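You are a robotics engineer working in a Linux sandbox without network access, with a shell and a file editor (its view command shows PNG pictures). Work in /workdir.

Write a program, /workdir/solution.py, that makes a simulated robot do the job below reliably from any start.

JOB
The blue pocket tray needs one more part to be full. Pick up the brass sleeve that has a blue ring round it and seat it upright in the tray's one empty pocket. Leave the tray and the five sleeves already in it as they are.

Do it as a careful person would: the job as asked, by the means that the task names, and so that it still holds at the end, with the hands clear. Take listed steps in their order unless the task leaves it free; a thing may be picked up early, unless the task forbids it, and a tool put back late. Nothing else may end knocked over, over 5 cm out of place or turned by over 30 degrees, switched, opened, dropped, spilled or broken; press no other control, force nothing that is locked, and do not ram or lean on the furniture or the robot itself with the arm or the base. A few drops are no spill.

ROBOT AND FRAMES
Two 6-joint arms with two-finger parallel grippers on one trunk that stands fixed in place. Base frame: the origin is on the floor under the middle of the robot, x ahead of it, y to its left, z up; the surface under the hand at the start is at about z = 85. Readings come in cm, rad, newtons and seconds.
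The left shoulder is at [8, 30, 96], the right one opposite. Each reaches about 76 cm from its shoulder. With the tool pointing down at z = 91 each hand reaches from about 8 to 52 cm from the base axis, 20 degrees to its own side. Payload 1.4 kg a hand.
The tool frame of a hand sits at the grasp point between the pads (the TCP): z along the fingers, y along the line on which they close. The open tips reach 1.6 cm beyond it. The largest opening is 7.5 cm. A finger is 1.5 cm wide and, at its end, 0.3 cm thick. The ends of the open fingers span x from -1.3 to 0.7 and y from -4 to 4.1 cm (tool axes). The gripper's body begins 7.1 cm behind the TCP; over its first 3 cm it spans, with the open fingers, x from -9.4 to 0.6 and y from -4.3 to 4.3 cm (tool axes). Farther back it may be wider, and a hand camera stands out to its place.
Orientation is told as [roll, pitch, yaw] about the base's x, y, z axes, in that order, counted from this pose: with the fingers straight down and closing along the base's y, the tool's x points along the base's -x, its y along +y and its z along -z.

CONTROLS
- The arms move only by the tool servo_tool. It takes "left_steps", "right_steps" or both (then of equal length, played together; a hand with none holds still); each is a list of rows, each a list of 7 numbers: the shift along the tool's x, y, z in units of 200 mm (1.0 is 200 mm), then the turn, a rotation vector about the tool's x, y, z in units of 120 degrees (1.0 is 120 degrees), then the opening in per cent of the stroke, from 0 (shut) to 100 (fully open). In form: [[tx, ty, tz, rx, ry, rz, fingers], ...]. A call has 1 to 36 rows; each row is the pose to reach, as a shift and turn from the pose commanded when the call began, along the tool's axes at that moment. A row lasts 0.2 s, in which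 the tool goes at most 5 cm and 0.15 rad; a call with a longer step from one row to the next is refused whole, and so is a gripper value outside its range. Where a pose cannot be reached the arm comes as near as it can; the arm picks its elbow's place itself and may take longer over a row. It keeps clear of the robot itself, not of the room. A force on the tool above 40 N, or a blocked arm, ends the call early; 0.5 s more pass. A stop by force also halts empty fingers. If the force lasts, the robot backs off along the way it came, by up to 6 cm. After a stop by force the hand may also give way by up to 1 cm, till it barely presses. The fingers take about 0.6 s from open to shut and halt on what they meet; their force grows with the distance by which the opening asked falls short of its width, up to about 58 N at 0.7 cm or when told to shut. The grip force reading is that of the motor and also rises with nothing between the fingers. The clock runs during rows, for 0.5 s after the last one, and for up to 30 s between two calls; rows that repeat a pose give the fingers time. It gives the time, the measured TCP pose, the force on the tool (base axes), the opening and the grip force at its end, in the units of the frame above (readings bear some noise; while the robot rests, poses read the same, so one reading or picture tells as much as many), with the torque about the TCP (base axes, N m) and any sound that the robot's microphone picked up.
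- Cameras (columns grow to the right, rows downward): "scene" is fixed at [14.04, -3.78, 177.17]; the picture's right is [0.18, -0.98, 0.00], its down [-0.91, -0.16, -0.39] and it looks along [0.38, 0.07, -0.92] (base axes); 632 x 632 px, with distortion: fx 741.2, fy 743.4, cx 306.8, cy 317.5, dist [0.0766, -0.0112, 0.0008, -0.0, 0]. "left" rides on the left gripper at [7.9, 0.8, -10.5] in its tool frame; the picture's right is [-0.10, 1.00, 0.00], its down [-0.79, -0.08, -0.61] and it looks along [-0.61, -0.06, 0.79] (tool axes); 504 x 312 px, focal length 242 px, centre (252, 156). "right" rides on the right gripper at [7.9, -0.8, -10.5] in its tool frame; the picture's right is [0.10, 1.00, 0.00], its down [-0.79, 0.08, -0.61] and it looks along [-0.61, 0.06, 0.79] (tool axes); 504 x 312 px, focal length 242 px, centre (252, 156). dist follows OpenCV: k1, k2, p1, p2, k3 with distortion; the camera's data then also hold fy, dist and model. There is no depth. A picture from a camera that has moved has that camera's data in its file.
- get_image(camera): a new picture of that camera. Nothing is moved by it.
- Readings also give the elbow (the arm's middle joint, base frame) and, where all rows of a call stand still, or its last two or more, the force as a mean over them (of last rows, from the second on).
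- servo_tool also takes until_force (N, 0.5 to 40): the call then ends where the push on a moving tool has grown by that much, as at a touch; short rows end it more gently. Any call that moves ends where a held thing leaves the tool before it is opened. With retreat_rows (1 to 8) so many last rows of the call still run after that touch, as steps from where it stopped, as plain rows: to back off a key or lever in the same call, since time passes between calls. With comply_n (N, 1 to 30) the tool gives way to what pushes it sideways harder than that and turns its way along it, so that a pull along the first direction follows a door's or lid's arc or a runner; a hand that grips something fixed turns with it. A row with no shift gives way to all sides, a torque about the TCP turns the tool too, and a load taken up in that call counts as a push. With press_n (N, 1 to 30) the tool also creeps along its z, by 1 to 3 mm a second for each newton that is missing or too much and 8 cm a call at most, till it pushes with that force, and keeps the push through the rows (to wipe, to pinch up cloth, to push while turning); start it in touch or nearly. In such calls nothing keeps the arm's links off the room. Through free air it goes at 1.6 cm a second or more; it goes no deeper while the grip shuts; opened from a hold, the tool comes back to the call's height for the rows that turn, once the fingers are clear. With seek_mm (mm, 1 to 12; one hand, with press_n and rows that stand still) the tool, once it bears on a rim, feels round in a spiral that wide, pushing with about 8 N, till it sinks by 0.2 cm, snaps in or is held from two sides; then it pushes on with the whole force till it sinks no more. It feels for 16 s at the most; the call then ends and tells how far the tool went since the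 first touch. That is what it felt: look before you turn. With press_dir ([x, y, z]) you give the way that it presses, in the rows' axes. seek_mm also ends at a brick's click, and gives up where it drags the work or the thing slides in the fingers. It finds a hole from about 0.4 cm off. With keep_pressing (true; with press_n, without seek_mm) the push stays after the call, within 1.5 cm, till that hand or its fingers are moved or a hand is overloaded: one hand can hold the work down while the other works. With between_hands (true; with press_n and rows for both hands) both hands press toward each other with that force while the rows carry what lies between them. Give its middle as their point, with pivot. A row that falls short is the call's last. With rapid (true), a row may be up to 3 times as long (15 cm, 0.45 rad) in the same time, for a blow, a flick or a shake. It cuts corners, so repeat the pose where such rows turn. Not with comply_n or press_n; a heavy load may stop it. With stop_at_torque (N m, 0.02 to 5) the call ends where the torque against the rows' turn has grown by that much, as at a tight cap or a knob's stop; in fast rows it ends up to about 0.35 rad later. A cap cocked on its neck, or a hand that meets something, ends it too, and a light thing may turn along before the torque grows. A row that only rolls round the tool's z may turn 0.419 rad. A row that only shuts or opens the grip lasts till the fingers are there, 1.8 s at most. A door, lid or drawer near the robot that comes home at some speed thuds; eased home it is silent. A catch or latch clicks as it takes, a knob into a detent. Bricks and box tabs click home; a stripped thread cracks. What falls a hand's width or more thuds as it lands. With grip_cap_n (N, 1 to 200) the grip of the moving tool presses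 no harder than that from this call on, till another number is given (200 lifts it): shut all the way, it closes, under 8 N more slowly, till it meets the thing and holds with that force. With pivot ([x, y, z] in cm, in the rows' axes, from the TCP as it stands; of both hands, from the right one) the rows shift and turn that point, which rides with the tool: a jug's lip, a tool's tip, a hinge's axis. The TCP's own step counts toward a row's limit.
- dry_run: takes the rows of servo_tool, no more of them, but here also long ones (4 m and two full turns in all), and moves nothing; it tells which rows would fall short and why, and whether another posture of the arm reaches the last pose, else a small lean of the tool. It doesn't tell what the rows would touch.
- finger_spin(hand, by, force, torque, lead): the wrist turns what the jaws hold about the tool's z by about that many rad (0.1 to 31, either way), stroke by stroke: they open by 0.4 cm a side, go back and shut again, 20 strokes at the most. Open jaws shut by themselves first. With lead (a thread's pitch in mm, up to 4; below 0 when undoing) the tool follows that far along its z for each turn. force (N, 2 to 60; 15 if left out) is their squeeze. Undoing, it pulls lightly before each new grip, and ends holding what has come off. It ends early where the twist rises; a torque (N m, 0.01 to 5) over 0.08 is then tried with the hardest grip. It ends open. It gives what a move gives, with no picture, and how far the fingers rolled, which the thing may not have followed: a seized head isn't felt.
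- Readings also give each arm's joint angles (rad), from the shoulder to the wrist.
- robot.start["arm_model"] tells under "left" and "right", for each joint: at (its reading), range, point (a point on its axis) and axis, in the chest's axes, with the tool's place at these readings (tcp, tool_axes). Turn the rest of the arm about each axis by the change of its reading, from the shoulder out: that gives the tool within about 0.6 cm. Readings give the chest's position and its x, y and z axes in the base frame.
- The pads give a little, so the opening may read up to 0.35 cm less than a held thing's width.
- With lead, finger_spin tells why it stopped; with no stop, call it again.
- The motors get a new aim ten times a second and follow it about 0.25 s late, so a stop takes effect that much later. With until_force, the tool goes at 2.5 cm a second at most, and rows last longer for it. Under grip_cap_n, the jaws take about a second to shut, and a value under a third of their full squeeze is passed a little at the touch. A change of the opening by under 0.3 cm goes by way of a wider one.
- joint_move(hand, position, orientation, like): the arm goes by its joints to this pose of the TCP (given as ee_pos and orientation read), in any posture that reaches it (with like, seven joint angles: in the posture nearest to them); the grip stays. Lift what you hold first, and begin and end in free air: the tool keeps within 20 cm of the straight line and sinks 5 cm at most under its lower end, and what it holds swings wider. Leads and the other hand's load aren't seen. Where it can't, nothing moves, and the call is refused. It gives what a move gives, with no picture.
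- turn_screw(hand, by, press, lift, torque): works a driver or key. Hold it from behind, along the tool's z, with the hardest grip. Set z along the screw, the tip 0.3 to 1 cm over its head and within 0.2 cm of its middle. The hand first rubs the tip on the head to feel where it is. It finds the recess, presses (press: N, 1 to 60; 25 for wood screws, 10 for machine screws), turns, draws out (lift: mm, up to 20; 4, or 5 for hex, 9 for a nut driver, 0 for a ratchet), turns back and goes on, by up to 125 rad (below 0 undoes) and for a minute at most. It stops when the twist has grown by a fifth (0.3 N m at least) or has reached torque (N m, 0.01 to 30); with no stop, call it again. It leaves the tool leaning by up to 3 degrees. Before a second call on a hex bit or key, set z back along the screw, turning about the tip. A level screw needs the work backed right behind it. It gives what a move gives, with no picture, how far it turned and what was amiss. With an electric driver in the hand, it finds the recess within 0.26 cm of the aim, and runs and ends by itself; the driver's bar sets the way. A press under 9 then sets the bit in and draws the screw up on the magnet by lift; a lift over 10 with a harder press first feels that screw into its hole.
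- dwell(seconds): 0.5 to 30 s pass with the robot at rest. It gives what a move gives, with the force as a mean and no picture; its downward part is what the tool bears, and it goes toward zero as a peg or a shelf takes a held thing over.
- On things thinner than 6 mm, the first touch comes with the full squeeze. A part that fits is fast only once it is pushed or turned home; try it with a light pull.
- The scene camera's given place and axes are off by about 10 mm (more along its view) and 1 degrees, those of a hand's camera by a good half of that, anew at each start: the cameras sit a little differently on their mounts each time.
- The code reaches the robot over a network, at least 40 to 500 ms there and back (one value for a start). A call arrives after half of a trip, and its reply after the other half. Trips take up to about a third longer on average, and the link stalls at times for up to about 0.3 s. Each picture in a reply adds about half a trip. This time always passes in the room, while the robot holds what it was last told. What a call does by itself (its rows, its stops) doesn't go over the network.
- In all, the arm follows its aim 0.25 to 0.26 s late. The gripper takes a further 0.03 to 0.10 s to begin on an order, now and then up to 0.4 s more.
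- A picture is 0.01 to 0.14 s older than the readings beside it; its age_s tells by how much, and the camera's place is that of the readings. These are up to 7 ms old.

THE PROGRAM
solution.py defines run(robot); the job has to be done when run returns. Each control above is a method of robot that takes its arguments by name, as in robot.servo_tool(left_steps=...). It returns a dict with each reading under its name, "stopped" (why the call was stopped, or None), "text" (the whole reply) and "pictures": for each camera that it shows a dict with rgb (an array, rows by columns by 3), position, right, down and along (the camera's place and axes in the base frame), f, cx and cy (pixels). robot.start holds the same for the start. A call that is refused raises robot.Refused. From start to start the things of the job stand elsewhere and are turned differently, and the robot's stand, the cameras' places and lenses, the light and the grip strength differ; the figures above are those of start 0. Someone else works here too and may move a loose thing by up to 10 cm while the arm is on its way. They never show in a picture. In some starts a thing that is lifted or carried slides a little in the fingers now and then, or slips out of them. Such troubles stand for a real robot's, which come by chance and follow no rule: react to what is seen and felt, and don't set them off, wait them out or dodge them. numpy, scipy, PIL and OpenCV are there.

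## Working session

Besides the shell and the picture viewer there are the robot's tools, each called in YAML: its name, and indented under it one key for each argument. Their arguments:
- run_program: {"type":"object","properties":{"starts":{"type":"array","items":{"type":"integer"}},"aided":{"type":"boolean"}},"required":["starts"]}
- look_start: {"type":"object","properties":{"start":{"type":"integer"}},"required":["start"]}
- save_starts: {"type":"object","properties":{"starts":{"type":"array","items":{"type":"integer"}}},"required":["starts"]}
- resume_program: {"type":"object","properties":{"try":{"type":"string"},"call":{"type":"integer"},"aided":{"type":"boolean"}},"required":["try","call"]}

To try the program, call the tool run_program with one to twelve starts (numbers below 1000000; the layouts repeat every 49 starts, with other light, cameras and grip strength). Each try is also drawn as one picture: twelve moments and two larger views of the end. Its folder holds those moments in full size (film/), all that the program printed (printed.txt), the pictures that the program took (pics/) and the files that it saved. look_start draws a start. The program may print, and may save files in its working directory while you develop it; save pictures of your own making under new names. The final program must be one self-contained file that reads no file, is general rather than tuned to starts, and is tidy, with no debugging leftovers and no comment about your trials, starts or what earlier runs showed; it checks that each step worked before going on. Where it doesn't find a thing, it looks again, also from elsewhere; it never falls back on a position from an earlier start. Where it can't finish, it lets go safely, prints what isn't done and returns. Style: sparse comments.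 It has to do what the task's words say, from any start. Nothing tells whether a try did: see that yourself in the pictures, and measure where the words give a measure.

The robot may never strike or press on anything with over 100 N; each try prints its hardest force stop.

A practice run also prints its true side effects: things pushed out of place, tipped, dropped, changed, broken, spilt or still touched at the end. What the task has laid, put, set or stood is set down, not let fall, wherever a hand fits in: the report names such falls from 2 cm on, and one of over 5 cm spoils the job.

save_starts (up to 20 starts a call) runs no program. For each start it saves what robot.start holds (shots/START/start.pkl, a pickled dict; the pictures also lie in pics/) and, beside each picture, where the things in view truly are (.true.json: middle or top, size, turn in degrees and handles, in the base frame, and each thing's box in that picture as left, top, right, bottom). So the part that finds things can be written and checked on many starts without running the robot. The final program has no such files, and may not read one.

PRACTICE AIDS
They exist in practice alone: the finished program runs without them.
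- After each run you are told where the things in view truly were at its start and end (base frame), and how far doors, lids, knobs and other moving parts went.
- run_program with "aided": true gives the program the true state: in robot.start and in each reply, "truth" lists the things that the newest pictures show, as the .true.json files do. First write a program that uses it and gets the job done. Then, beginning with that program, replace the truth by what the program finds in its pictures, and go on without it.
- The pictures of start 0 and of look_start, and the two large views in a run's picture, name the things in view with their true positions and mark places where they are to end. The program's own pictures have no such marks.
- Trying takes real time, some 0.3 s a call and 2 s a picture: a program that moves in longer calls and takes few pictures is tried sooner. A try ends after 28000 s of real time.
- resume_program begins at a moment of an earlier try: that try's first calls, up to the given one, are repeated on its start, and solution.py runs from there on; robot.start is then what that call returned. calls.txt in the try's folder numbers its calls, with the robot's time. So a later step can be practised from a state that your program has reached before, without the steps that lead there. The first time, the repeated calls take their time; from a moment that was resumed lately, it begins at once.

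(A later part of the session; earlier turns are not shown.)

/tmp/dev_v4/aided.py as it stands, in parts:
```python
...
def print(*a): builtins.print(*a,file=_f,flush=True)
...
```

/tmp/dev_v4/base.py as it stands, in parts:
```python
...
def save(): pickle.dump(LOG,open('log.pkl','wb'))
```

run_program:
  starts: [7301,18422,29517,40688,51703,62894,73910,85036,96147,107258,218369,329471]

```text
start 7301: the program ran to its end; ended at 121 s after 64 calls; force stops 0; side effects: none; picture: runs/030_start7301/film.png
truly, at the start (base frame, cm): blue-ringed brass sleeve middle [60.3, -18.5, 88.2], turned -56.0 degrees; front middle pocket top [45.0, 15.0, 85.6], turned -90.0 degrees; turned brass sleeve middle [45.0, 22.5, 88.9], turned -90.0 degrees; turned brass sleeve middle [52.8, 22.5, 88.9], turned -74.0 degrees; pocket tray middle [48.9, 15.0, 85.8], turned -90.0 degrees; turned brass sleeve middle [52.8, 15.0, 88.9], turned -90.0 degrees; turned brass sleeve middle [45.0, 7.5, 88.9], turned -90.0 degrees; turned brass sleeve middle [52.8, 7.5, 88.9], turned -27.0 degrees; offcut tin middle [71.0, -48.5, 88.0], turned -90.0 degrees; parts scale tare button middle [62.8, -1.5, 86.9], slid to -0.0 (shut 0.0, open 0.2); cleaning cloth middle [76.0, -17.0, 85.3], its own corners [[69.3, -11.1, 85.1], [69.2, -11.7, 85.3], [69.6, -11.6, 85.4], [69.9, -11.2, 85.6]], 27% lying open; gauge plunger middle [76.0, -36.0, 105.2], slid to -0.0 (shut 0.0, open 5.2); spanner middle [69.5, -62.0, 85.4], turned -86.0 degrees
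truly, at the end (base frame, cm): blue-ringed brass sleeve middle [45.1, 14.9, 88.8], turned 1.0 degrees; front middle pocket top [45.0, 15.0, 85.6], turned -90.0 degrees; turned brass sleeve middle [45.0, 22.5, 88.9], turned -90.0 degrees; turned brass sleeve middle [52.8, 22.5, 88.9], turned -74.0 degrees; pocket tray middle [48.9, 15.0, 85.8], turned -90.0 degrees; turned brass sleeve middle [52.8, 15.0, 88.9], turned -90.0 degrees; turned brass sleeve middle [45.0, 7.5, 88.9], turned -90.0 degrees; turned brass sleeve middle [52.8, 7.5, 88.9], turned -27.0 degrees
truly, parts that move: parts scale tare button slides from 0 (shut) to 2 (open) mm: -0 at the start, -0 to -0 on the way, -0 at the end; gauge plunger slides from 0 (shut) to 52 (open) mm: -0 at the start, -0 to -0 on the way, -0 at the end; ram out button slides from 0 (shut) to 4 (open) mm: -0 at the start, -0 to -0 on the way, -0 at the end; feeder emergency stop slides from 0 (shut) to 8 (open) mm: 0 at the start, 0 to 0 on the way, 0 at the end; ram back button slides from 0 (shut) to 4 (open) mm: -0 at the start, -0 to -0 on the way, -0 at the end; slide out button slides from 0 (shut) to 4 (open) mm: -0 at the start, -0 to -0 on the way, -0 at the end
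The sleeve is seated in the pocket.

start 18422: the program ran to its end; ended at 78 s after 38 calls; force stops 0; side effects: none; picture: runs/030_start18422/film.png
truly, at the start (base frame, cm): blue-ringed brass sleeve middle [59.0, 3.3, 88.2], turned -114.0 degrees; front middle pocket top [55.1, 33.8, 85.6], turned -90.0 degrees; turned brass sleeve middle [55.1, 26.3, 88.9], turned -90.0 degrees; turned brass sleeve middle [55.1, 41.3, 88.9], turned -90.0 degrees; pocket tray middle [59.0, 33.8, 85.8], turned -90.0 degrees; turned brass sleeve middle [62.9, 33.8, 88.9], turned -90.0 degrees; turned brass sleeve middle [62.9, 26.3, 88.9], turned -27.0 degrees; turned brass sleeve middle [62.9, 41.3, 88.9], turned -74.0 degrees; parts scale tare button middle [72.9, 17.3, 86.9], slid to -0.0 (shut 0.0, open 0.2); offcut tin middle [76.0, -48.5, 88.0], turned -90.0 degrees; parts scale middle [81.5, 22.8, 85.9], turned -90.0 degrees; cleaning cloth middle [81.0, -17.0, 85.3], its own corners [[74.3, -11.1, 85.1], [74.2, -11.7, 85.3], [74.6, -11.6, 85.4], [74.9, -11.2, 85.6]], 27% lying open
truly, at the end (base frame, cm): blue-ringed brass sleeve middle [55.2, 33.6, 88.8], turned -89.0 degrees; front middle pocket top [55.1, 33.8, 85.6], turned -90.0 degrees; turned brass sleeve middle [55.1, 26.3, 88.9], turned -90.0 degrees; turned brass sleeve middle [55.1, 41.3, 88.9], turned -90.0 degrees; pocket tray middle [59.0, 33.8, 85.8], turned -90.0 degrees; turned brass sleeve middle [62.9, 33.8, 88.9], turned -90.0 degrees; turned brass sleeve middle [62.9, 26.3, 88.9], turned -27.0 degrees; turned brass sleeve middle [62.9, 41.3, 88.9], turned -74.0 degrees
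truly, parts that move: parts scale tare button slides from 0 (shut) to 2 (open) mm: -0 at the start, -0 to -0 on the way, -0 at the end; ram back button slides from 0 (shut) to 4 (open) mm: -0 at the start, -0 to -0 on the way, -0 at the end; ram out button slides from 0 (shut) to 4 (open) mm: -0 at the start, -0 to -0 on the way, -0 at the end; clamp release button slides from 0 (shut) to 4 (open) mm: -0 at the start, -0 to -0 on the way, -0 at the end; slide back button slides from 0 (shut) to 4 (open) mm: -0 at the start, -0 to -0 on the way, -0 at the end
The sleeve is seated in the pocket.

start 29517: the program ran to its end; ended at 139 s after 64 calls; force stops 0; side effects: none; picture: runs/030_start29517/film.png
truly, at the start (base frame, cm): blue-ringed brass sleeve middle [66.8, 2.0, 88.2], turned 28.0 degrees; front middle pocket top [60.1, 19.8, 85.6], turned -90.0 degrees; turned brass sleeve middle [60.1, 27.3, 88.9], turned -90.0 degrees; pocket tray middle [64.0, 19.8, 85.8], turned -90.0 degrees; turned brass sleeve middle [60.1, 12.3, 88.9], turned -90.0 degrees; turned brass sleeve middle [67.9, 27.3, 88.9], turned -74.0 degrees; turned brass sleeve middle [67.9, 19.8, 88.9], turned -90.0 degrees; turned brass sleeve middle [67.9, 12.3, 88.9], turned -27.0 degrees
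truly, at the end (base frame, cm): blue-ringed brass sleeve middle [60.3, 19.7, 88.8], turned 64.0 degrees; front middle pocket top [60.1, 19.8, 85.6], turned -90.0 degrees; turned brass sleeve middle [60.1, 27.3, 88.9], turned -90.0 degrees; turned brass sleeve middle [60.1, 12.3, 88.9], turned -90.0 degrees; pocket tray middle [64.0, 19.8, 85.8], turned -90.0 degrees; turned brass sleeve middle [67.9, 27.3, 88.9], turned -74.0 degrees; turned brass sleeve middle [67.9, 19.8, 88.9], turned -90.0 degrees; turned brass sleeve middle [67.9, 12.3, 88.9], turned -27.0 degrees
truly, parts that move: parts scale tare button slides from 0 (shut) to 2 (open) mm: -0 at the start, -0 to -0 on the way, -0 at the end; slide out button slides from 0 (shut) to 4 (open) mm: -0 at the start, -0 to -0 on the way, -0 at the end; ram back button slides from 0 (shut) to 4 (open) mm: -0 at the start, -0 to -0 on the way, -0 at the end; slide back button slides from 0 (shut) to 4 (open) mm: -0 at the start, -0 to -0 on the way, -0 at the end; ram out button slides from 0 (shut) to 4 (open) mm: -0 at the start, -0 to -0 on the way, -0 at the end; clamp button slides from 0 (shut) to 4 (open) mm: -0 at the start, -0 to -0 on the way, -0 at the end
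The sleeve is seated in the pocket.

start 40688: the program ran to its end; ended at 130 s after 68 calls; force stops 0; side effects: none; picture: runs/030_start40688/film.png
truly, at the start (base frame, cm): blue-ringed brass sleeve middle [65.9, -3.1, 88.2], turned -153.0 degrees; front middle pocket top [55.1, 22.2, 85.6], turned -90.0 degrees; turned brass sleeve middle [55.1, 29.7, 88.9], turned -90.0 degrees; pocket tray middle [59.0, 22.2, 85.8], turned -90.0 degrees; turned brass sleeve middle [55.1, 14.7, 88.9], turned -90.0 degrees; turned brass sleeve middle [62.9, 29.7, 88.9], turned -74.0 degrees; turned brass sleeve middle [62.9, 22.2, 88.9], turned -90.0 degrees; turned brass sleeve middle [62.9, 14.7, 88.9], turned -27.0 degrees; parts scale tare button middle [72.9, 5.7, 86.9], slid to -0.0 (shut 0.0, open 0.2); cleaning cloth middle [81.0, -17.0, 85.3], its own corners [[74.3, -11.1, 85.1], [74.2, -11.7, 85.3], [74.6, -11.6, 85.4], [74.9, -11.2, 85.6]], 27% lying open; gauge plunger middle [81.0, -36.0, 105.2], slid to -0.0 (shut 0.0, open 5.2)
truly, at the end (base frame, cm): blue-ringed brass sleeve middle [55.1, 22.0, 88.8], turned -114.0 degrees; front middle pocket top [55.1, 22.2, 85.6], turned -90.0 degrees; turned brass sleeve middle [55.1, 29.7, 88.9], turned -90.0 degrees; turned brass sleeve middle [55.1, 14.7, 88.9], turned -90.0 degrees; pocket tray middle [59.0, 22.2, 85.8], turned -90.0 degrees; turned brass sleeve middle [62.9, 29.7, 88.9], turned -74.0 degrees; turned brass sleeve middle [62.9, 22.2, 88.9], turned -90.0 degrees; turned brass sleeve middle [62.9, 14.7, 88.9], turned -27.0 degrees
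truly, parts that move: parts scale tare button slides from 0 (shut) to 2 (open) mm: -0 at the start, -0 to -0 on the way, -0 at the end; gauge plunger slides from 0 (shut) to 52 (open) mm: -0 at the start, -0 to -0 on the way, -0 at the end; ram back button slides from 0 (shut) to 4 (open) mm: -0 at the start, -0 to -0 on the way, -0 at the end; ram out button slides from 0 (shut) to 4 (open) mm: -0 at the start, -0 to -0 on the way, -0 at the end; slide out button slides from 0 (shut) to 4 (open) mm: -0 at the start, -0 to -0 on the way, -0 at the end; slide back button slides from 0 (shut) to 4 (open) mm: -0 at the start, -0 to -0 on the way, -0 at the end; clamp release button slides from 0 (shut) to 4 (open) mm: -0 at the start, -0 to -0 on the way, -0 at the end; clamp button slides from 0 (shut) to 4 (open) mm: -0 at the start, -0 to -0 on the way, -0 at the end
The sleeve is seated in the pocket.

start 51703: the program ran to its end; ended at 138 s after 74 calls; force stops 0; side effects: none; picture: runs/030_start51703/film.png
truly, at the start (base frame, cm): blue-ringed brass sleeve middle [53.1, -13.3, 88.2], turned 168.0 degrees; front middle pocket top [55.1, 19.6, 85.6], turned -90.0 degrees; turned brass sleeve middle [55.1, 27.1, 88.9], turned -90.0 degrees; pocket tray middle [59.0, 19.6, 85.8], turned -90.0 degrees; turned brass sleeve middle [62.9, 27.1, 88.9], turned -74.0 degrees; turned brass sleeve middle [55.1, 12.1, 88.9], turned -90.0 degrees; turned brass sleeve middle [62.9, 19.6, 88.9], turned -90.0 degrees; turned brass sleeve middle [62.9, 12.1, 88.9], turned -27.0 degrees; parts scale tare button middle [72.9, 3.1, 86.9], slid to -0.0 (shut 0.0, open 0.2)
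truly, at the end (base frame, cm): blue-ringed brass sleeve middle [55.3, 19.7, 88.8], turned -136.0 degrees; front middle pocket top [55.1, 19.6, 85.6], turned -90.0 degrees; turned brass sleeve middle [55.1, 27.1, 88.9], turned -90.0 degrees; turned brass sleeve middle [55.1, 12.1, 88.9], turned -90.0 degrees; pocket tray middle [59.0, 19.6, 85.8], turned -90.0 degrees; turned brass sleeve middle [62.9, 27.1, 88.9], turned -74.0 degrees; turned brass sleeve middle [62.9, 19.6, 88.9], turned -90.0 degrees; turned brass sleeve middle [62.9, 12.1, 88.9], turned -27.0 degrees
truly, parts that move: parts scale tare button slides from 0 (shut) to 2 (open) mm: -0 at the start, -0 to -0 on the way, -0 at the end; gauge plunger slides from 0 (shut) to 52 (open) mm: -0 at the start, -0 to -0 on the way, -0 at the end; ram back button slides from 0 (shut) to 4 (open) mm: -0 at the start, -0 to -0 on the way, -0 at the end; slide back button slides from 0 (shut) to 4 (open) mm: -0 at the start, -0 to -0 on the way, -0 at the end
The sleeve is seated in the pocket.

start 62894: the program ran to its end; ended at 133 s after 64 calls; force stops 0; side effects: none; picture: runs/030_start62894/film.png
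truly, at the start (base frame, cm): blue-ringed brass sleeve middle [60.1, -6.7, 88.2], turned 110.0 degrees; front middle pocket top [60.1, 16.8, 85.6], turned -90.0 degrees; turned brass sleeve middle [60.1, 24.3, 88.9], turned -90.0 degrees; pocket tray middle [64.0, 16.8, 85.8], turned -90.0 degrees; turned brass sleeve middle [67.9, 24.3, 88.9], turned -74.0 degrees; turned brass sleeve middle [60.1, 9.3, 88.9], turned -90.0 degrees; turned brass sleeve middle [67.9, 16.8, 88.9], turned -90.0 degrees; turned brass sleeve middle [67.9, 9.3, 88.9], turned -27.0 degrees
truly, at the end (base frame, cm): blue-ringed brass sleeve middle [60.1, 16.7, 88.8], turned 149.0 degrees; front middle pocket top [60.1, 16.8, 85.6], turned -90.0 degrees; turned brass sleeve middle [60.1, 24.3, 88.9], turned -90.0 degrees; turned brass sleeve middle [60.1, 9.3, 88.9], turned -90.0 degrees; pocket tray middle [64.0, 16.8, 85.8], turned -90.0 degrees; turned brass sleeve middle [67.9, 24.3, 88.9], turned -74.0 degrees; turned brass sleeve middle [67.9, 16.8, 88.9], turned -90.0 degrees
truly, parts that move: parts scale tare button slides from 0 (shut) to 2 (open) mm: -0 at the start, -0 to -0 on the way, -0 at the end; slide out button slides from 0 (shut) to 4 (open) mm: -0 at the start, -0 to -0 on the way, -0 at the end; ram back button slides from 0 (shut) to 4 (open) mm: -0 at the start, -0 to -0 on the way, -0 at the end; slide back button slides from 0 (shut) to 4 (open) mm: -0 at the start, -0 to -0 on the way, -0 at the end; ram out button slides from 0 (shut) to 4 (open) mm: -0 at the start, -0 to -0 on the way, -0 at the end
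The sleeve is seated in the pocket.

start 73910: the program ran to its end; ended at 136 s after 66 calls; force stops 0; side effects: none; picture: runs/030_start73910/film.png
truly, at the start (base frame, cm): blue-ringed brass sleeve middle [65.9, -3.1, 88.2], turned -153.0 degrees; front middle pocket top [55.1, 22.2, 85.6], turned -90.0 degrees; turned brass sleeve middle [55.1, 29.7, 88.9], turned -90.0 degrees; pocket tray middle [59.0, 22.2, 85.8], turned -90.0 degrees; turned brass sleeve middle [55.1, 14.7, 88.9], turned -90.0 degrees; turned brass sleeve middle [62.9, 29.7, 88.9], turned -74.0 degrees; turned brass sleeve middle [62.9, 22.2, 88.9], turned -90.0 degrees; turned brass sleeve middle [62.9, 14.7, 88.9], turned -27.0 degrees; parts scale tare button middle [72.9, 5.7, 86.9], slid to -0.0 (shut 0.0, open 0.2); cleaning cloth middle [81.0, -17.0, 85.3], its own corners [[74.3, -11.1, 85.1], [74.2, -11.7, 85.3], [74.6, -11.6, 85.4], [74.9, -11.2, 85.6]], 27% lying open
truly, at the end (base frame, cm): blue-ringed brass sleeve middle [55.2, 22.0, 88.8], turned -111.0 degrees; front middle pocket top [55.1, 22.2, 85.6], turned -90.0 degrees; turned brass sleeve middle [55.1, 29.7, 88.9], turned -90.0 degrees; turned brass sleeve middle [55.1, 14.7, 88.9], turned -90.0 degrees; pocket tray middle [59.0, 22.2, 85.8], turned -90.0 degrees; turned brass sleeve middle [62.9, 29.7, 88.9], turned -74.0 degrees; turned brass sleeve middle [62.9, 22.2, 88.9], turned -90.0 degrees; turned brass sleeve middle [62.9, 14.7, 88.9], turned -27.0 degrees
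truly, parts that move: parts scale tare button slides from 0 (shut) to 2 (open) mm: -0 at the start, -0 to -0 on the way, -0 at the end; ram back button slides from 0 (shut) to 4 (open) mm: -0 at the start, -0 to -0 on the way, -0 at the end; slide out button slides from 0 (shut) to 4 (open) mm: -0 at the start, -0 to -0 on the way, -0 at the end; slide back button slides from 0 (shut) to 4 (open) mm: -0 at the start, -0 to -0 on the way, -0 at the end; feeder emergency stop slides from 0 (shut) to 8 (open) mm: 0 at the start, 0 to 0 on the way, 0 at the end; clamp button slides from 0 (shut) to 4 (open) mm: -0 at the start, -0 to -0 on the way, -0 at the end; ram out button slides from 0 (shut) to 4 (open) mm: -0 at the start, -0 to -0 on the way, -0 at the end; clamp release button slides from 0 (shut) to 4 (open) mm: -0 at the start, -0 to -0 on the way, -0 at the end
The sleeve is seated in the pocket.

start 85036: the program ran to its end; ended at 102 s after 46 calls; force stops 0; side effects: none; picture: runs/030_start85036/film.png
truly, at the start (base frame, cm): blue-ringed brass sleeve middle [61.2, -1.5, 88.2], turned 1.0 degrees; front middle pocket top [55.1, 27.0, 85.6], turned -90.0 degrees; turned brass sleeve middle [55.1, 34.5, 88.9], turned -90.0 degrees; turned brass sleeve middle [55.1, 19.5, 88.9], turned -90.0 degrees; pocket tray middle [59.0, 27.0, 85.8], turned -90.0 degrees; turned brass sleeve middle [62.9, 27.0, 88.9], turned -90.0 degrees; turned brass sleeve middle [62.9, 34.5, 88.9], turned -74.0 degrees; turned brass sleeve middle [62.9, 19.5, 88.9], turned -27.0 degrees; parts scale tare button middle [72.9, 10.5, 86.9], slid to -0.0 (shut 0.0, open 0.2); offcut tin middle [76.0, -48.5, 88.0], turned -90.0 degrees; brass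 offcut middle [76.0, -48.5, 85.7], turned -90.0 degrees; brass offcut middle [78.0, -48.9, 85.7], turned -82.0 degrees; cleaning cloth middle [81.0, -17.0, 85.3], its own corners [[74.3, -11.1, 85.1], [74.2, -11.7, 85.3], [74.6, -11.6, 85.4], [74.9, -11.2, 85.6]], 27% lying open; parts scale middle [81.5, 16.0, 85.9], turned -90.0 degrees
truly, at the end (base frame, cm): blue-ringed brass sleeve middle [55.2, 27.0, 88.8], turned 29.0 degrees; front middle pocket top [55.1, 27.0, 85.6], turned -90.0 degrees; turned brass sleeve middle [55.1, 34.5, 88.9], turned -90.0 degrees; turned brass sleeve middle [55.1, 19.5, 88.9], turned -90.0 degrees; pocket tray middle [59.0, 27.0, 85.8], turned -90.0 degrees; turned brass sleeve middle [62.9, 34.5, 88.9], turned -74.0 degrees; turned brass sleeve middle [62.9, 27.0, 88.9], turned -90.0 degrees; turned brass sleeve middle [62.9, 19.5, 88.9], turned -27.0 degrees
truly, parts that move: parts scale tare button slides from 0 (shut) to 2 (open) mm: -0 at the start, -0 to -0 on the way, -0 at the end; slide back button slides from 0 (shut) to 4 (open) mm: -0 at the start, -0 to -0 on the way, -0 at the end; ram back button slides from 0 (shut) to 4 (open) mm: -0 at the start, -0 to -0 on the way, -0 at the end; ram out button slides from 0 (shut) to 4 (open) mm: -0 at the start, -0 to -0 on the way, -0 at the end; slide out button slides from 0 (shut) to 4 (open) mm: -0 at the start, -0 to -0 on the way, -0 at the end; cycle start button slides from 0 (shut) to 4 (open) mm: -0 at the start, -0 to -0 on the way, -0 at the end; feeder emergency stop slides from 0 (shut) to 8 (open) mm: 0 at the start, 0 to 0 on the way, 0 at the end; counter reset button slides from 0 (shut) to 4 (open) mm: -0 at the start, -0 to -0 on the way, -0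 at the end
The sleeve is seated in the pocket.

start 96147: the program ran to its end; ended at 66 s after 38 calls; force stops 0; side effects: none; picture: runs/030_start96147/film.png
truly, at the start (base frame, cm): blue-ringed brass sleeve middle [46.9, 4.8, 88.2], turned -70.0 degrees; front middle pocket top [50.1, 29.9, 85.6], turned -90.0 degrees; turned brass sleeve middle [50.1, 22.4, 88.9], turned -90.0 degrees; turned brass sleeve middle [50.1, 37.4, 88.9], turned -90.0 degrees; pocket tray middle [54.0, 29.9, 85.8], turned -90.0 degrees; turned brass sleeve middle [57.9, 29.9, 88.9], turned -90.0 degrees; turned brass sleeve middle [57.9, 22.4, 88.9], turned -27.0 degrees; turned brass sleeve middle [57.9, 37.4, 88.9], turned -74.0 degrees; parts scale tare button middle [67.9, 13.4, 86.9], slid to -0.0 (shut 0.0, open 0.2); parts scale middle [76.5, 18.9, 85.9], turned -90.0 degrees; cleaning cloth middle [76.0, -12.0, 85.3], its own corners [[69.3, -6.1, 85.1], [69.2, -6.7, 85.3], [69.6, -6.6, 85.4], [69.9, -6.2, 85.6]], 27% lying open; spanner middle [69.5, -57.0, 85.4], turned -86.0 degrees
truly, at the end (base frame, cm): blue-ringed brass sleeve middle [50.3, 29.9, 88.8], turned -41.0 degrees; front middle pocket top [50.1, 29.9, 85.6], turned -90.0 degrees; turned brass sleeve middle [50.1, 37.4, 88.9], turned -90.0 degrees; turned brass sleeve middle [50.1, 22.4, 88.9], turned -90.0 degrees; pocket tray middle [54.0, 29.9, 85.8], turned -90.0 degrees; turned brass sleeve middle [57.9, 29.9, 88.9], turned -90.0 degrees; turned brass sleeve middle [57.9, 37.4, 88.9], turned -74.0 degrees; turned brass sleeve middle [57.9, 22.4, 88.9], turned -27.0 degrees; parts scale tare button middle [67.9, 13.4, 86.9], slid to -0.0 (shut 0.0, open 0.2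); offcut tin middle [71.0, -43.5, 88.0], turned -90.0 degrees
truly, parts that move: parts scale tare button slides from 0 (shut) to 2 (open) mm: -0 at the start, -0 to -0 on the way, -0 at the end; slide out button slides from 0 (shut) to 4 (open) mm: -0 at the start, -0 to -0 on the way, -0 at the end; slide back button slides from 0 (shut) to 4 (open) mm: -0 at the start, -0 to -0 on the way, -0 at the end
The sleeve is seated in the pocket.

start 107258: the program ran to its end; ended at 151 s after 64 calls; force stops 0; side effects: none; picture: runs/030_start107258/film.png
truly, at the start (base frame, cm): blue-ringed brass sleeve middle [71.9, -11.2, 88.2], turned 109.0 degrees; front middle pocket top [56.4, 20.0, 85.6], turned -90.0 degrees; turned brass sleeve middle [56.4, 27.5, 88.9], turned -90.0 degrees; pocket tray middle [60.3, 20.0, 85.8], turned -90.0 degrees; turned brass sleeve middle [56.4, 12.5, 88.9], turned -90.0 degrees; turned brass sleeve middle [64.2, 27.5, 88.9], turned -74.0 degrees; turned brass sleeve middle [64.2, 20.0, 88.9], turned -90.0 degrees; turned brass sleeve middle [64.2, 12.5, 88.9], turned -27.0 degrees; brass offcut middle [79.0, -43.1, 85.7], turned -98.0 degrees; offcut tin middle [81.0, -43.5, 88.0], turned -90.0 degrees; brass offcut middle [81.0, -43.5, 85.7], turned -90.0 degrees; parts scale tare button middle [74.2, 3.5, 86.9], slid to -0.0 (shut 0.0, open 0.2)
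truly, at the end (base frame, cm): blue-ringed brass sleeve middle [56.5, 19.9, 88.8], turned 156.0 degrees; front middle pocket top [56.4, 20.0, 85.6], turned -90.0 degrees; turned brass sleeve middle [56.4, 27.5, 88.9], turned -90.0 degrees; turned brass sleeve middle [56.4, 12.5, 88.9], turned -90.0 degrees; pocket tray middle [60.3, 20.0, 85.8], turned -90.0 degrees; turned brass sleeve middle [64.2, 27.5, 88.9], turned -74.0 degrees; turned brass sleeve middle [64.2, 20.0, 88.9], turned -90.0 degrees; turned brass sleeve middle [64.2, 12.5, 88.9], turned -27.0 degrees
truly, parts that move: parts scale tare button slides from 0 (shut) to 2 (open) mm: -0 at the start, -0 to -0 on the way, -0 at the end; gauge plunger slides from 0 (shut) to 52 (open) mm: -0 at the start, -0 to -0 on the way, -0 at the end; ram out button slides from 0 (shut) to 4 (open) mm: -0 at the start, -0 to -0 on the way, -0 at the end; feeder emergency stop slides from 0 (shut) to 8 (open) mm: 0 at the start, 0 to 0 on the way, 0 at the end
The sleeve is seated in the pocket.

start 218369: the program ran to its end; ended at 160 s after 68 calls; force stops 0; side effects: none; picture: runs/030_start218369/film.png
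truly, at the start (base frame, cm): blue-ringed brass sleeve middle [59.0, -15.1, 88.2], turned -168.0 degrees; front middle pocket top [55.1, 18.8, 85.6], turned -90.0 degrees; turned brass sleeve middle [55.1, 26.3, 88.9], turned -90.0 degrees; pocket tray middle [59.0, 18.8, 85.8], turned -90.0 degrees; turned brass sleeve middle [62.9, 26.3, 88.9], turned -74.0 degrees; turned brass sleeve middle [55.1, 11.3, 88.9], turned -90.0 degrees; turned brass sleeve middle [62.9, 18.8, 88.9], turned -90.0 degrees; turned brass sleeve middle [62.9, 11.3, 88.9], turned -27.0 degrees; cleaning cloth middle [81.0, -22.0, 85.3], its own corners [[74.3, -16.1, 85.1], [74.2, -16.7, 85.3], [74.6, -16.6, 85.4], [74.9, -16.2, 85.6]], 27% lying open; parts scale tare button middle [72.9, 2.3, 86.9], slid to -0.0 (shut 0.0, open 0.2); offcut tin middle [76.0, -53.5, 88.0], turned -90.0 degrees; brass offcut middle [76.0, -53.5, 85.7], turned -90.0 degrees
truly, at the end (base frame, cm): blue-ringed brass sleeve middle [55.3, 18.7, 88.8], turned -115.0 degrees; front middle pocket top [55.1, 18.8, 85.6], turned -90.0 degrees; turned brass sleeve middle [55.1, 26.3, 88.9], turned -90.0 degrees; turned brass sleeve middle [55.1, 11.3, 88.9], turned -90.0 degrees; pocket tray middle [59.0, 18.8, 85.8], turned -90.0 degrees; turned brass sleeve middle [62.9, 26.3, 88.9], turned -74.0 degrees; turned brass sleeve middle [62.9, 18.8, 88.9], turned -90.0 degrees; turned brass sleeve middle [62.9, 11.3, 88.9], turned -27.0 degrees
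truly, parts that move: parts scale tare button slides from 0 (shut) to 2 (open) mm: -0 at the start, -0 to -0 on the way, -0 at the end; gauge plunger slides from 0 (shut) to 52 (open) mm: -0 at the start, -0 to -0 on the way, -0 at the end; ram back button slides from 0 (shut) to 4 (open) mm: -0 at the start, -0 to -0 on the way, -0 at the end; slide out button slides from 0 (shut) to 4 (open) mm: -0 at the start, -0 to -0 on the way, -0 at the end; slide back button slides from 0 (shut) to 4 (open) mm: -0 at the start, -0 to -0 on the way, -0 at the end
The sleeve is seated in the pocket.

start 329471: the program ran to its end; ended at 151 s after 70 calls; force stops 0; side effects: none; picture: runs/030_start329471/film.png
truly, at the start (base frame, cm): blue-ringed brass sleeve middle [64.4, -10.9, 88.2], turned -86.0 degrees; front middle pocket top [53.5, 15.0, 85.6], turned -90.0 degrees; turned brass sleeve middle [53.5, 22.5, 88.9], turned -90.0 degrees; turned brass sleeve middle [61.3, 22.5, 88.9], turned -74.0 degrees; pocket tray middle [57.4, 15.0, 85.8], turned -90.0 degrees; turned brass sleeve middle [61.3, 15.0, 88.9], turned -90.0 degrees; turned brass sleeve middle [53.5, 7.5, 88.9], turned -90.0 degrees; turned brass sleeve middle [61.3, 7.5, 88.9], turned -27.0 degrees; parts scale tare button middle [71.3, -1.5, 86.9], slid to -0.0 (shut 0.0, open 0.2)
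truly, at the end (base frame, cm): blue-ringed brass sleeve middle [53.6, 15.0, 88.8], turned -44.0 degrees; front middle pocket top [53.5, 15.0, 85.6], turned -90.0 degrees; turned brass sleeve middle [53.5, 22.5, 88.9], turned -90.0 degrees; turned brass sleeve middle [61.3, 22.5, 88.9], turned -74.0 degrees; pocket tray middle [57.4, 15.0, 85.8], turned -90.0 degrees; turned brass sleeve middle [53.5, 7.5, 88.9], turned -90.0 degrees; turned brass sleeve middle [61.3, 15.0, 88.9], turned -90.0 degrees; turned brass sleeve middle [61.3, 7.5, 88.9], turned -27.0 degrees
truly, parts that move: parts scale tare button slides from 0 (shut) to 2 (open) mm: -0 at the start, -0 to -0 on the way, -0 at the end; gauge plunger slides from 0 (shut) to 52 (open) mm: -0 at the start, -0 to -0 on the way, -0 at the end; ram out button slides from 0 (shut) to 4 (open) mm: -0 at the start, -0 to -0 on the way, -0 at the end; ram back button slides from 0 (shut) to 4 (open) mm: -0 at the start, -0 to -0 on the way, -0 at the end; slide out button slides from 0 (shut) to 4 (open) mm: -0 at the start, -0 to -0 on the way, -0 at the end; feeder emergency stop slides from 0 (shut) to 8 (open) mm: 0 at the start, 0 to 0 on the way, 0 at the end
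The sleeve is seated in the pocket.
```

```bash
cd /workdir; md5sum solution.py runs/030_start7301/solution.py; cat runs/030_*/printed.txt | sort | uniq -c; ls runs/030_start51703 runs/030_start51703/film; ls runs/030_start51703/pics | tail -8; tail -22 runs/030_start51703/calls.txt | cut -c1-160; cat runs/030_start51703/pics/$(ls runs/030_start51703/pics | grep json | tail -1)
python3 - <<'E'
import glob
from PIL import Image, ImageDraw
ds=sorted(glob.glob('/workdir/runs/030_*'))
W=Image.new('RGB',(4*378,3*234))
for i,d in enumerate(ds):
    p=sorted(glob.glob(d+'/pics/*left.png'))[-1]
    im=Image.open(p).convert('RGB').rotate(180).resize((378,234)); ImageDraw.Draw(im).text((4,4),d.split('start')[1],fill=(255,255,0))
    W.paste(im,(i%4*378,i//4*234))
W.save('/workdir/dev/final_ends.png')
E
```

```text
672be646860decd1b17b85009fc724a4  solution.py
672be646860decd1b17b85009fc724a4  runs/030_start7301/solution.py
     12 The sleeve is seated in the pocket.
runs/030_start51703:
calls.txt
film
film.png
pics
printed.txt
solution.py

runs/030_start51703/film:
00_0s.png
01_10s.png
02_18s.png
03_31s.png
04_43s.png
05_55s.png
06_73s.png
07_81s.png
08_95s.png
09_116s.png
10_130s.png
11_138s.png
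080_left.json
080_left.png
082_left.json
082_left.png
084_left.json
084_left.png
092_left.json
092_left.png
53 102.7 s get_image
54 105.5 s servo_tool
55 105.7 s get_image
56 108.8 s servo_tool
57 109.0 s get_image
58 111.1 s servo_tool
59 111.3 s get_image
60 113.4 s servo_tool
61 113.6 s get_image
62 115.7 s servo_tool
63 115.9 s get_image
64 118.4 s servo_tool
65 118.7 s get_image
66 121.5 s servo_tool
67 121.8 s get_image
68 124.0 s servo_tool
69 126.2 s servo_tool
70 127.9 s servo_tool
71 130.3 s servo_tool
72 133.2 s servo_tool
73 133.4 s get_image
74 138.1 s servo_tool
{"position": [36.94, 21.15, 106.56], "right": [0.1668, 0.9816, 0.0937], "down": [0.456, -0.1611, 0.8753], "along": [0.8742, -0.1032, -0.4744], "f": 242.1, "cx": 252.0, "cy": 156.0, "age_s": 0.086}
```

View /workdir/dev/final_ends.png

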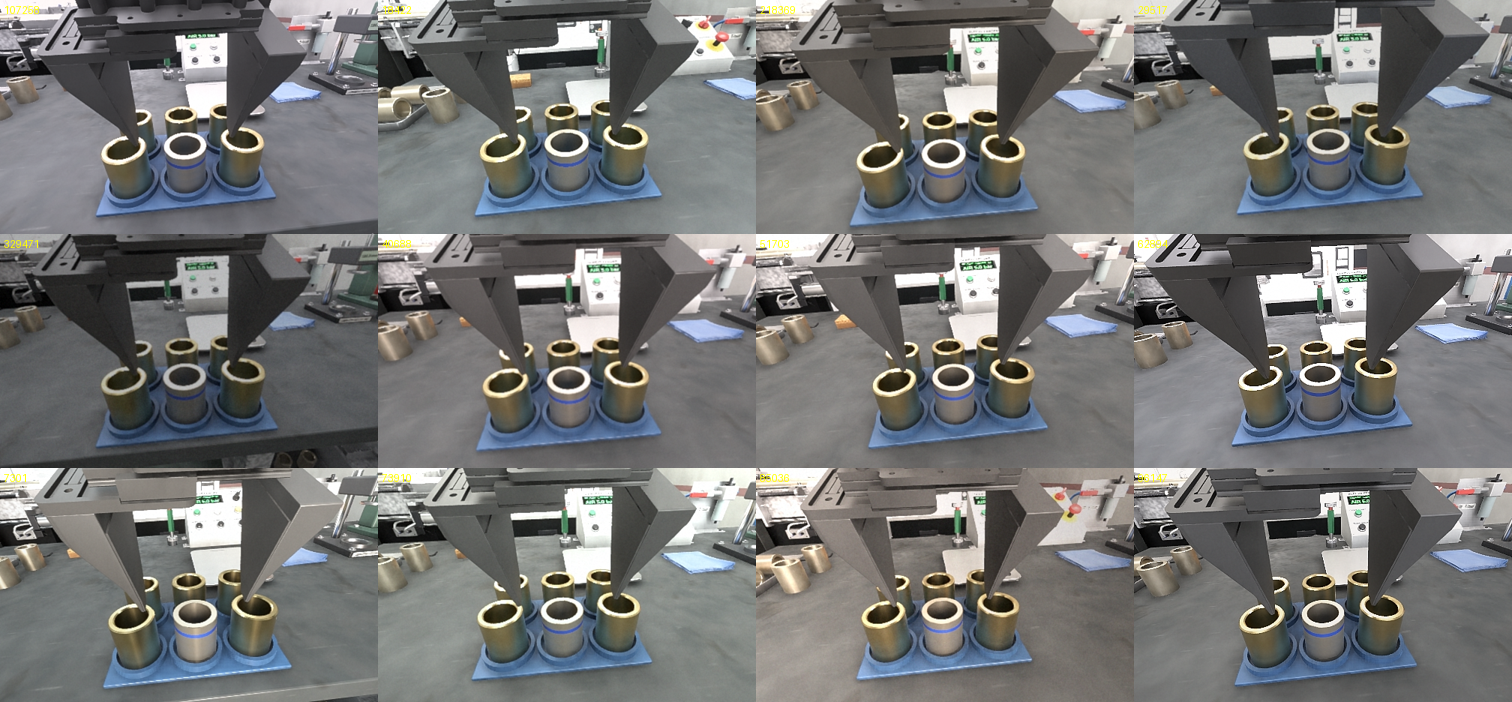

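View /workdir/runs/030_start51703/film.png

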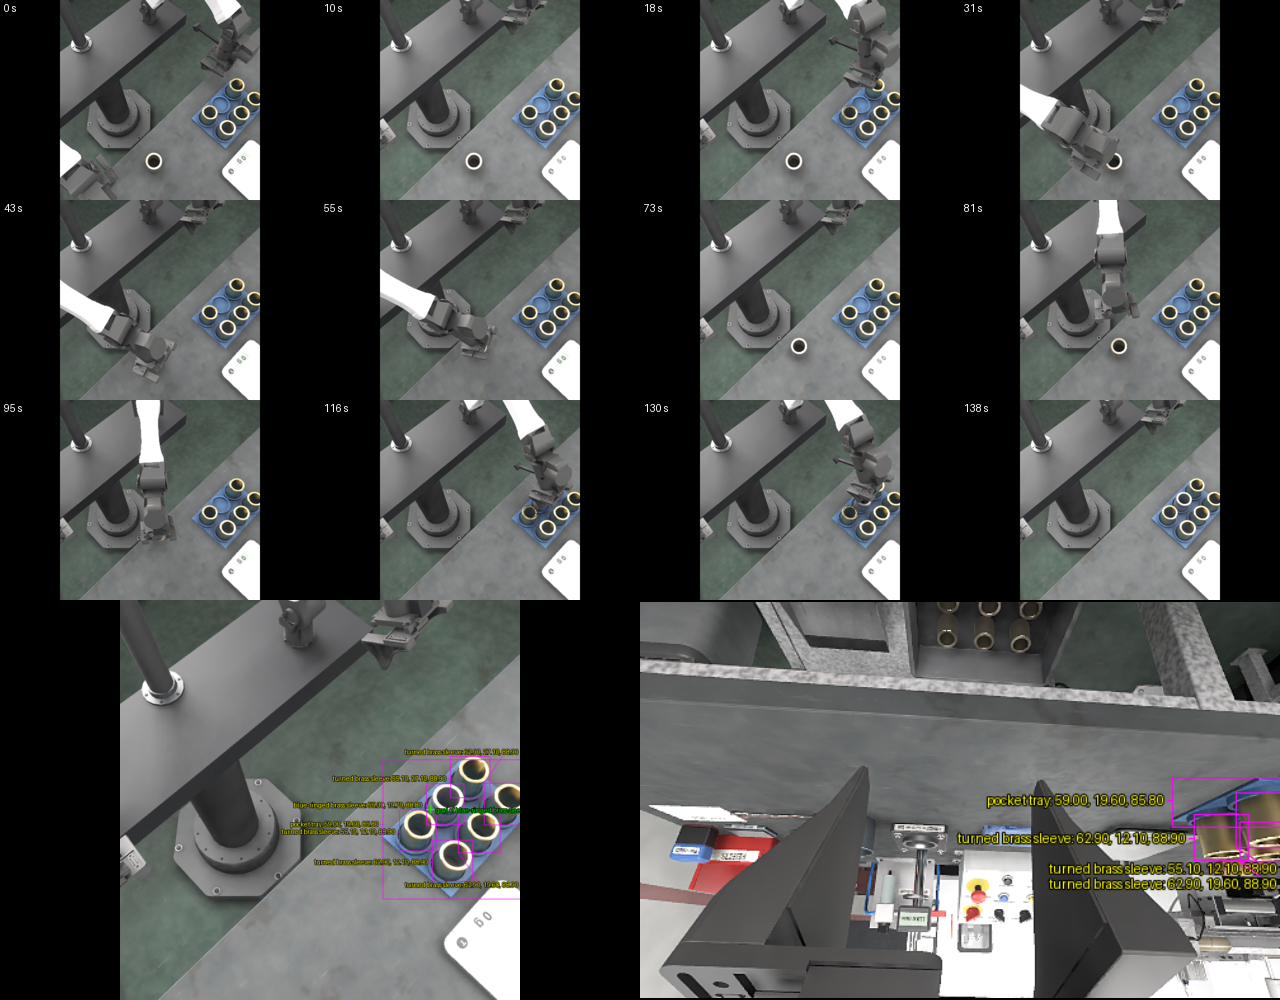

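```bash
cd /workdir; python3 - <<'E'
import glob,json,numpy as np,cv2
from PIL import Image
for d in sorted(glob.glob('runs/030_*')):
    out=[]
    for p in sorted(glob.glob(d+'/pics/*.png')):
        if 'scene' in p: out.append('|'); continue
        j=json.load(open(p[:-3]+'json')); a=np.array(Image.open(p).convert('RGB')).astype('f4')+20
        b=np.log(a[...,2]/a[...,0])[:,236:268].mean(1); b-=np.median(b)
        t=cv2.morphologyEx(b[:,None].astype('f4'),cv2.MORPH_TOPHAT,np.ones((21,1)))[:,0]*(b>.2); t[:90]=0; t[230:]=0
        k=t.argmax(); w=t[max(k-9,0):k+10]; row=(w*np.arange(max(k-9,0),k+10)).sum()/max(w.sum(),1e-6)
        out.append(f"{p.split('_')[-1][0]}{j['position'][2]-85:.1f}:{row:.0f}")
    print(d[14:],' '.join(out[2:]).split('| ',1)[-1])
E
```

```text
107258 | l20.3:112 | r17.0:97 r5.5:113 r4.4:127 r3.3:151 r2.6:177 r2.6:177 r4.7:177 r5.5:177 l20.6:105 | l19.2:96 l13.5:92 l11.8:97 l9.8:117 l8.3:138 l8.3:138 l10.8:137 l18.3:137 l17.7:137 l13.5:137 l10.9:137 l9.5:137 l20.9:90
18422 | l20.4:104 | l19.2:96 l12.7:93 l10.7:100 l8.7:124 l7.3:147 l7.4:146 l10.1:145 l16.9:145 l17.6:133 l13.8:133 l11.2:133 l9.8:133 l20.6:92
218369 | l21.0:95 | r19.8:94 r14.0:91 r11.8:100 r9.8:124 r8.4:141 r8.4:138 r11.2:138 r11.8:138 l20.7:101 | l19.4:92 l13.8:163 l11.7:163 l9.9:107 l8.6:127 l8.6:126 l12.2:125 l18.0:125 l17.9:124 l14.0:125 l11.2:124 l11.1:124 l11.2:124 l9.8:124 l21.3:0
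29517 | l20.1:104 | r16.9:97 r5.4:108 r4.3:121 r3.2:145 r2.4:169 r2.5:169 r5.1:168 r4.9:168 l20.3:104 | l18.7:103 l13.7:163 l11.7:93 l9.8:120 l8.4:143 l8.4:141 l11.0:141 l18.3:141 l17.9:141 l13.3:141 l10.8:141 l9.9:141 l20.5:94
329471 | l19.7:116 | r19.0:101 r11.4:93 r9.4:111 r7.9:126 r6.6:150 r6.6:151 r9.3:149 r9.3:149 l20.5:110 | l19.0:106 l12.5:99 l10.8:106 l9.2:126 l7.7:150 l7.8:149 l10.7:148 l17.6:148 l17.3:140 l13.7:140 l10.7:140 l11.1:140 l11.1:140 l10.9:140 l9.7:140 l20.9:93
40688 | l20.5:119 | r17.5:114 r8.1:119 r6.8:131 r5.3:156 r4.3:181 r4.4:181 r6.6:180 r7.5:179 l20.6:109 | l19.1:106 l13.7:94 l11.8:104 l9.9:127 l8.6:146 l8.7:146 l11.3:146 l18.0:146 l18.0:146 l13.6:146 l10.8:146 l10.8:146 l10.7:146 l9.5:146 l21.1:90
51703 | l21.2:110 | r20.3:123 r14.0:101 r12.0:113 r9.7:148 r10.0:137 r9.0:147 r9.0:146 r9.0:147 r8.8:149 r8.6:150 l20.8:112 | l18.5:108 l14.2:91 l12.0:104 l10.1:132 l8.9:151 l8.9:152 l11.6:152 l17.8:152 l17.6:144 l14.2:144 l11.7:144 l11.6:144 l11.6:144 l11.3:144 l11.8:144 l10.1:143 l21.6:92
62894 | l20.2:108 | r19.3:114 r13.6:90 r11.9:94 r10.2:112 r8.5:140 r8.6:137 r11.2:136 r11.5:136 l20.2:103 | l19.5:98 l13.9:91 l11.9:91 l9.7:121 l8.3:146 l8.3:146 l11.0:147 l17.9:147 l17.9:147 l12.9:147 l10.8:147 l9.2:147 l19.9:98
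7301 | l21.6:117 | r20.2:92 r13.8:90 r11.3:106 r9.7:126 r8.3:145 r8.3:143 r11.4:141 r11.2:141 l20.7:110 | l19.0:107 l13.8:91 l11.9:98 l10.0:120 l8.5:143 l8.6:142 l11.9:141 l17.5:141 l17.8:131 l14.7:131 l11.9:131 l10.6:131 l21.1:90
73910 | l19.4:123 | r18.0:110 r9.2:106 r6.1:136 r6.8:121 r5.5:145 r4.4:171 r4.4:171 r7.2:171 r7.4:170 l20.5:111 | l19.5:109 l14.0:96 l11.7:106 l10.0:130 l8.7:145 l8.7:144 l11.4:144 l18.2:144 l17.8:144 l13.7:144 l11.1:144 l9.5:144 l21.0:93
85036 | l20.1:122 | l17.8:117 l10.4:109 l9.0:117 l7.5:140 l6.4:161 l6.4:162 l8.3:161 l15.2:161 l15.4:161 l11.8:161 l9.1:161 l9.1:161 l8.0:161 l8.8:161 l9.3:161 l7.9:161 l21.3:94
96147 | l21.8:104 | l19.6:98 l13.8:90 l11.9:98 l10.1:117 l8.8:132 l8.8:132 l11.8:130 l18.2:130 l18.3:130 l14.1:130 l11.3:130 l9.9:130 l21.2:90
```

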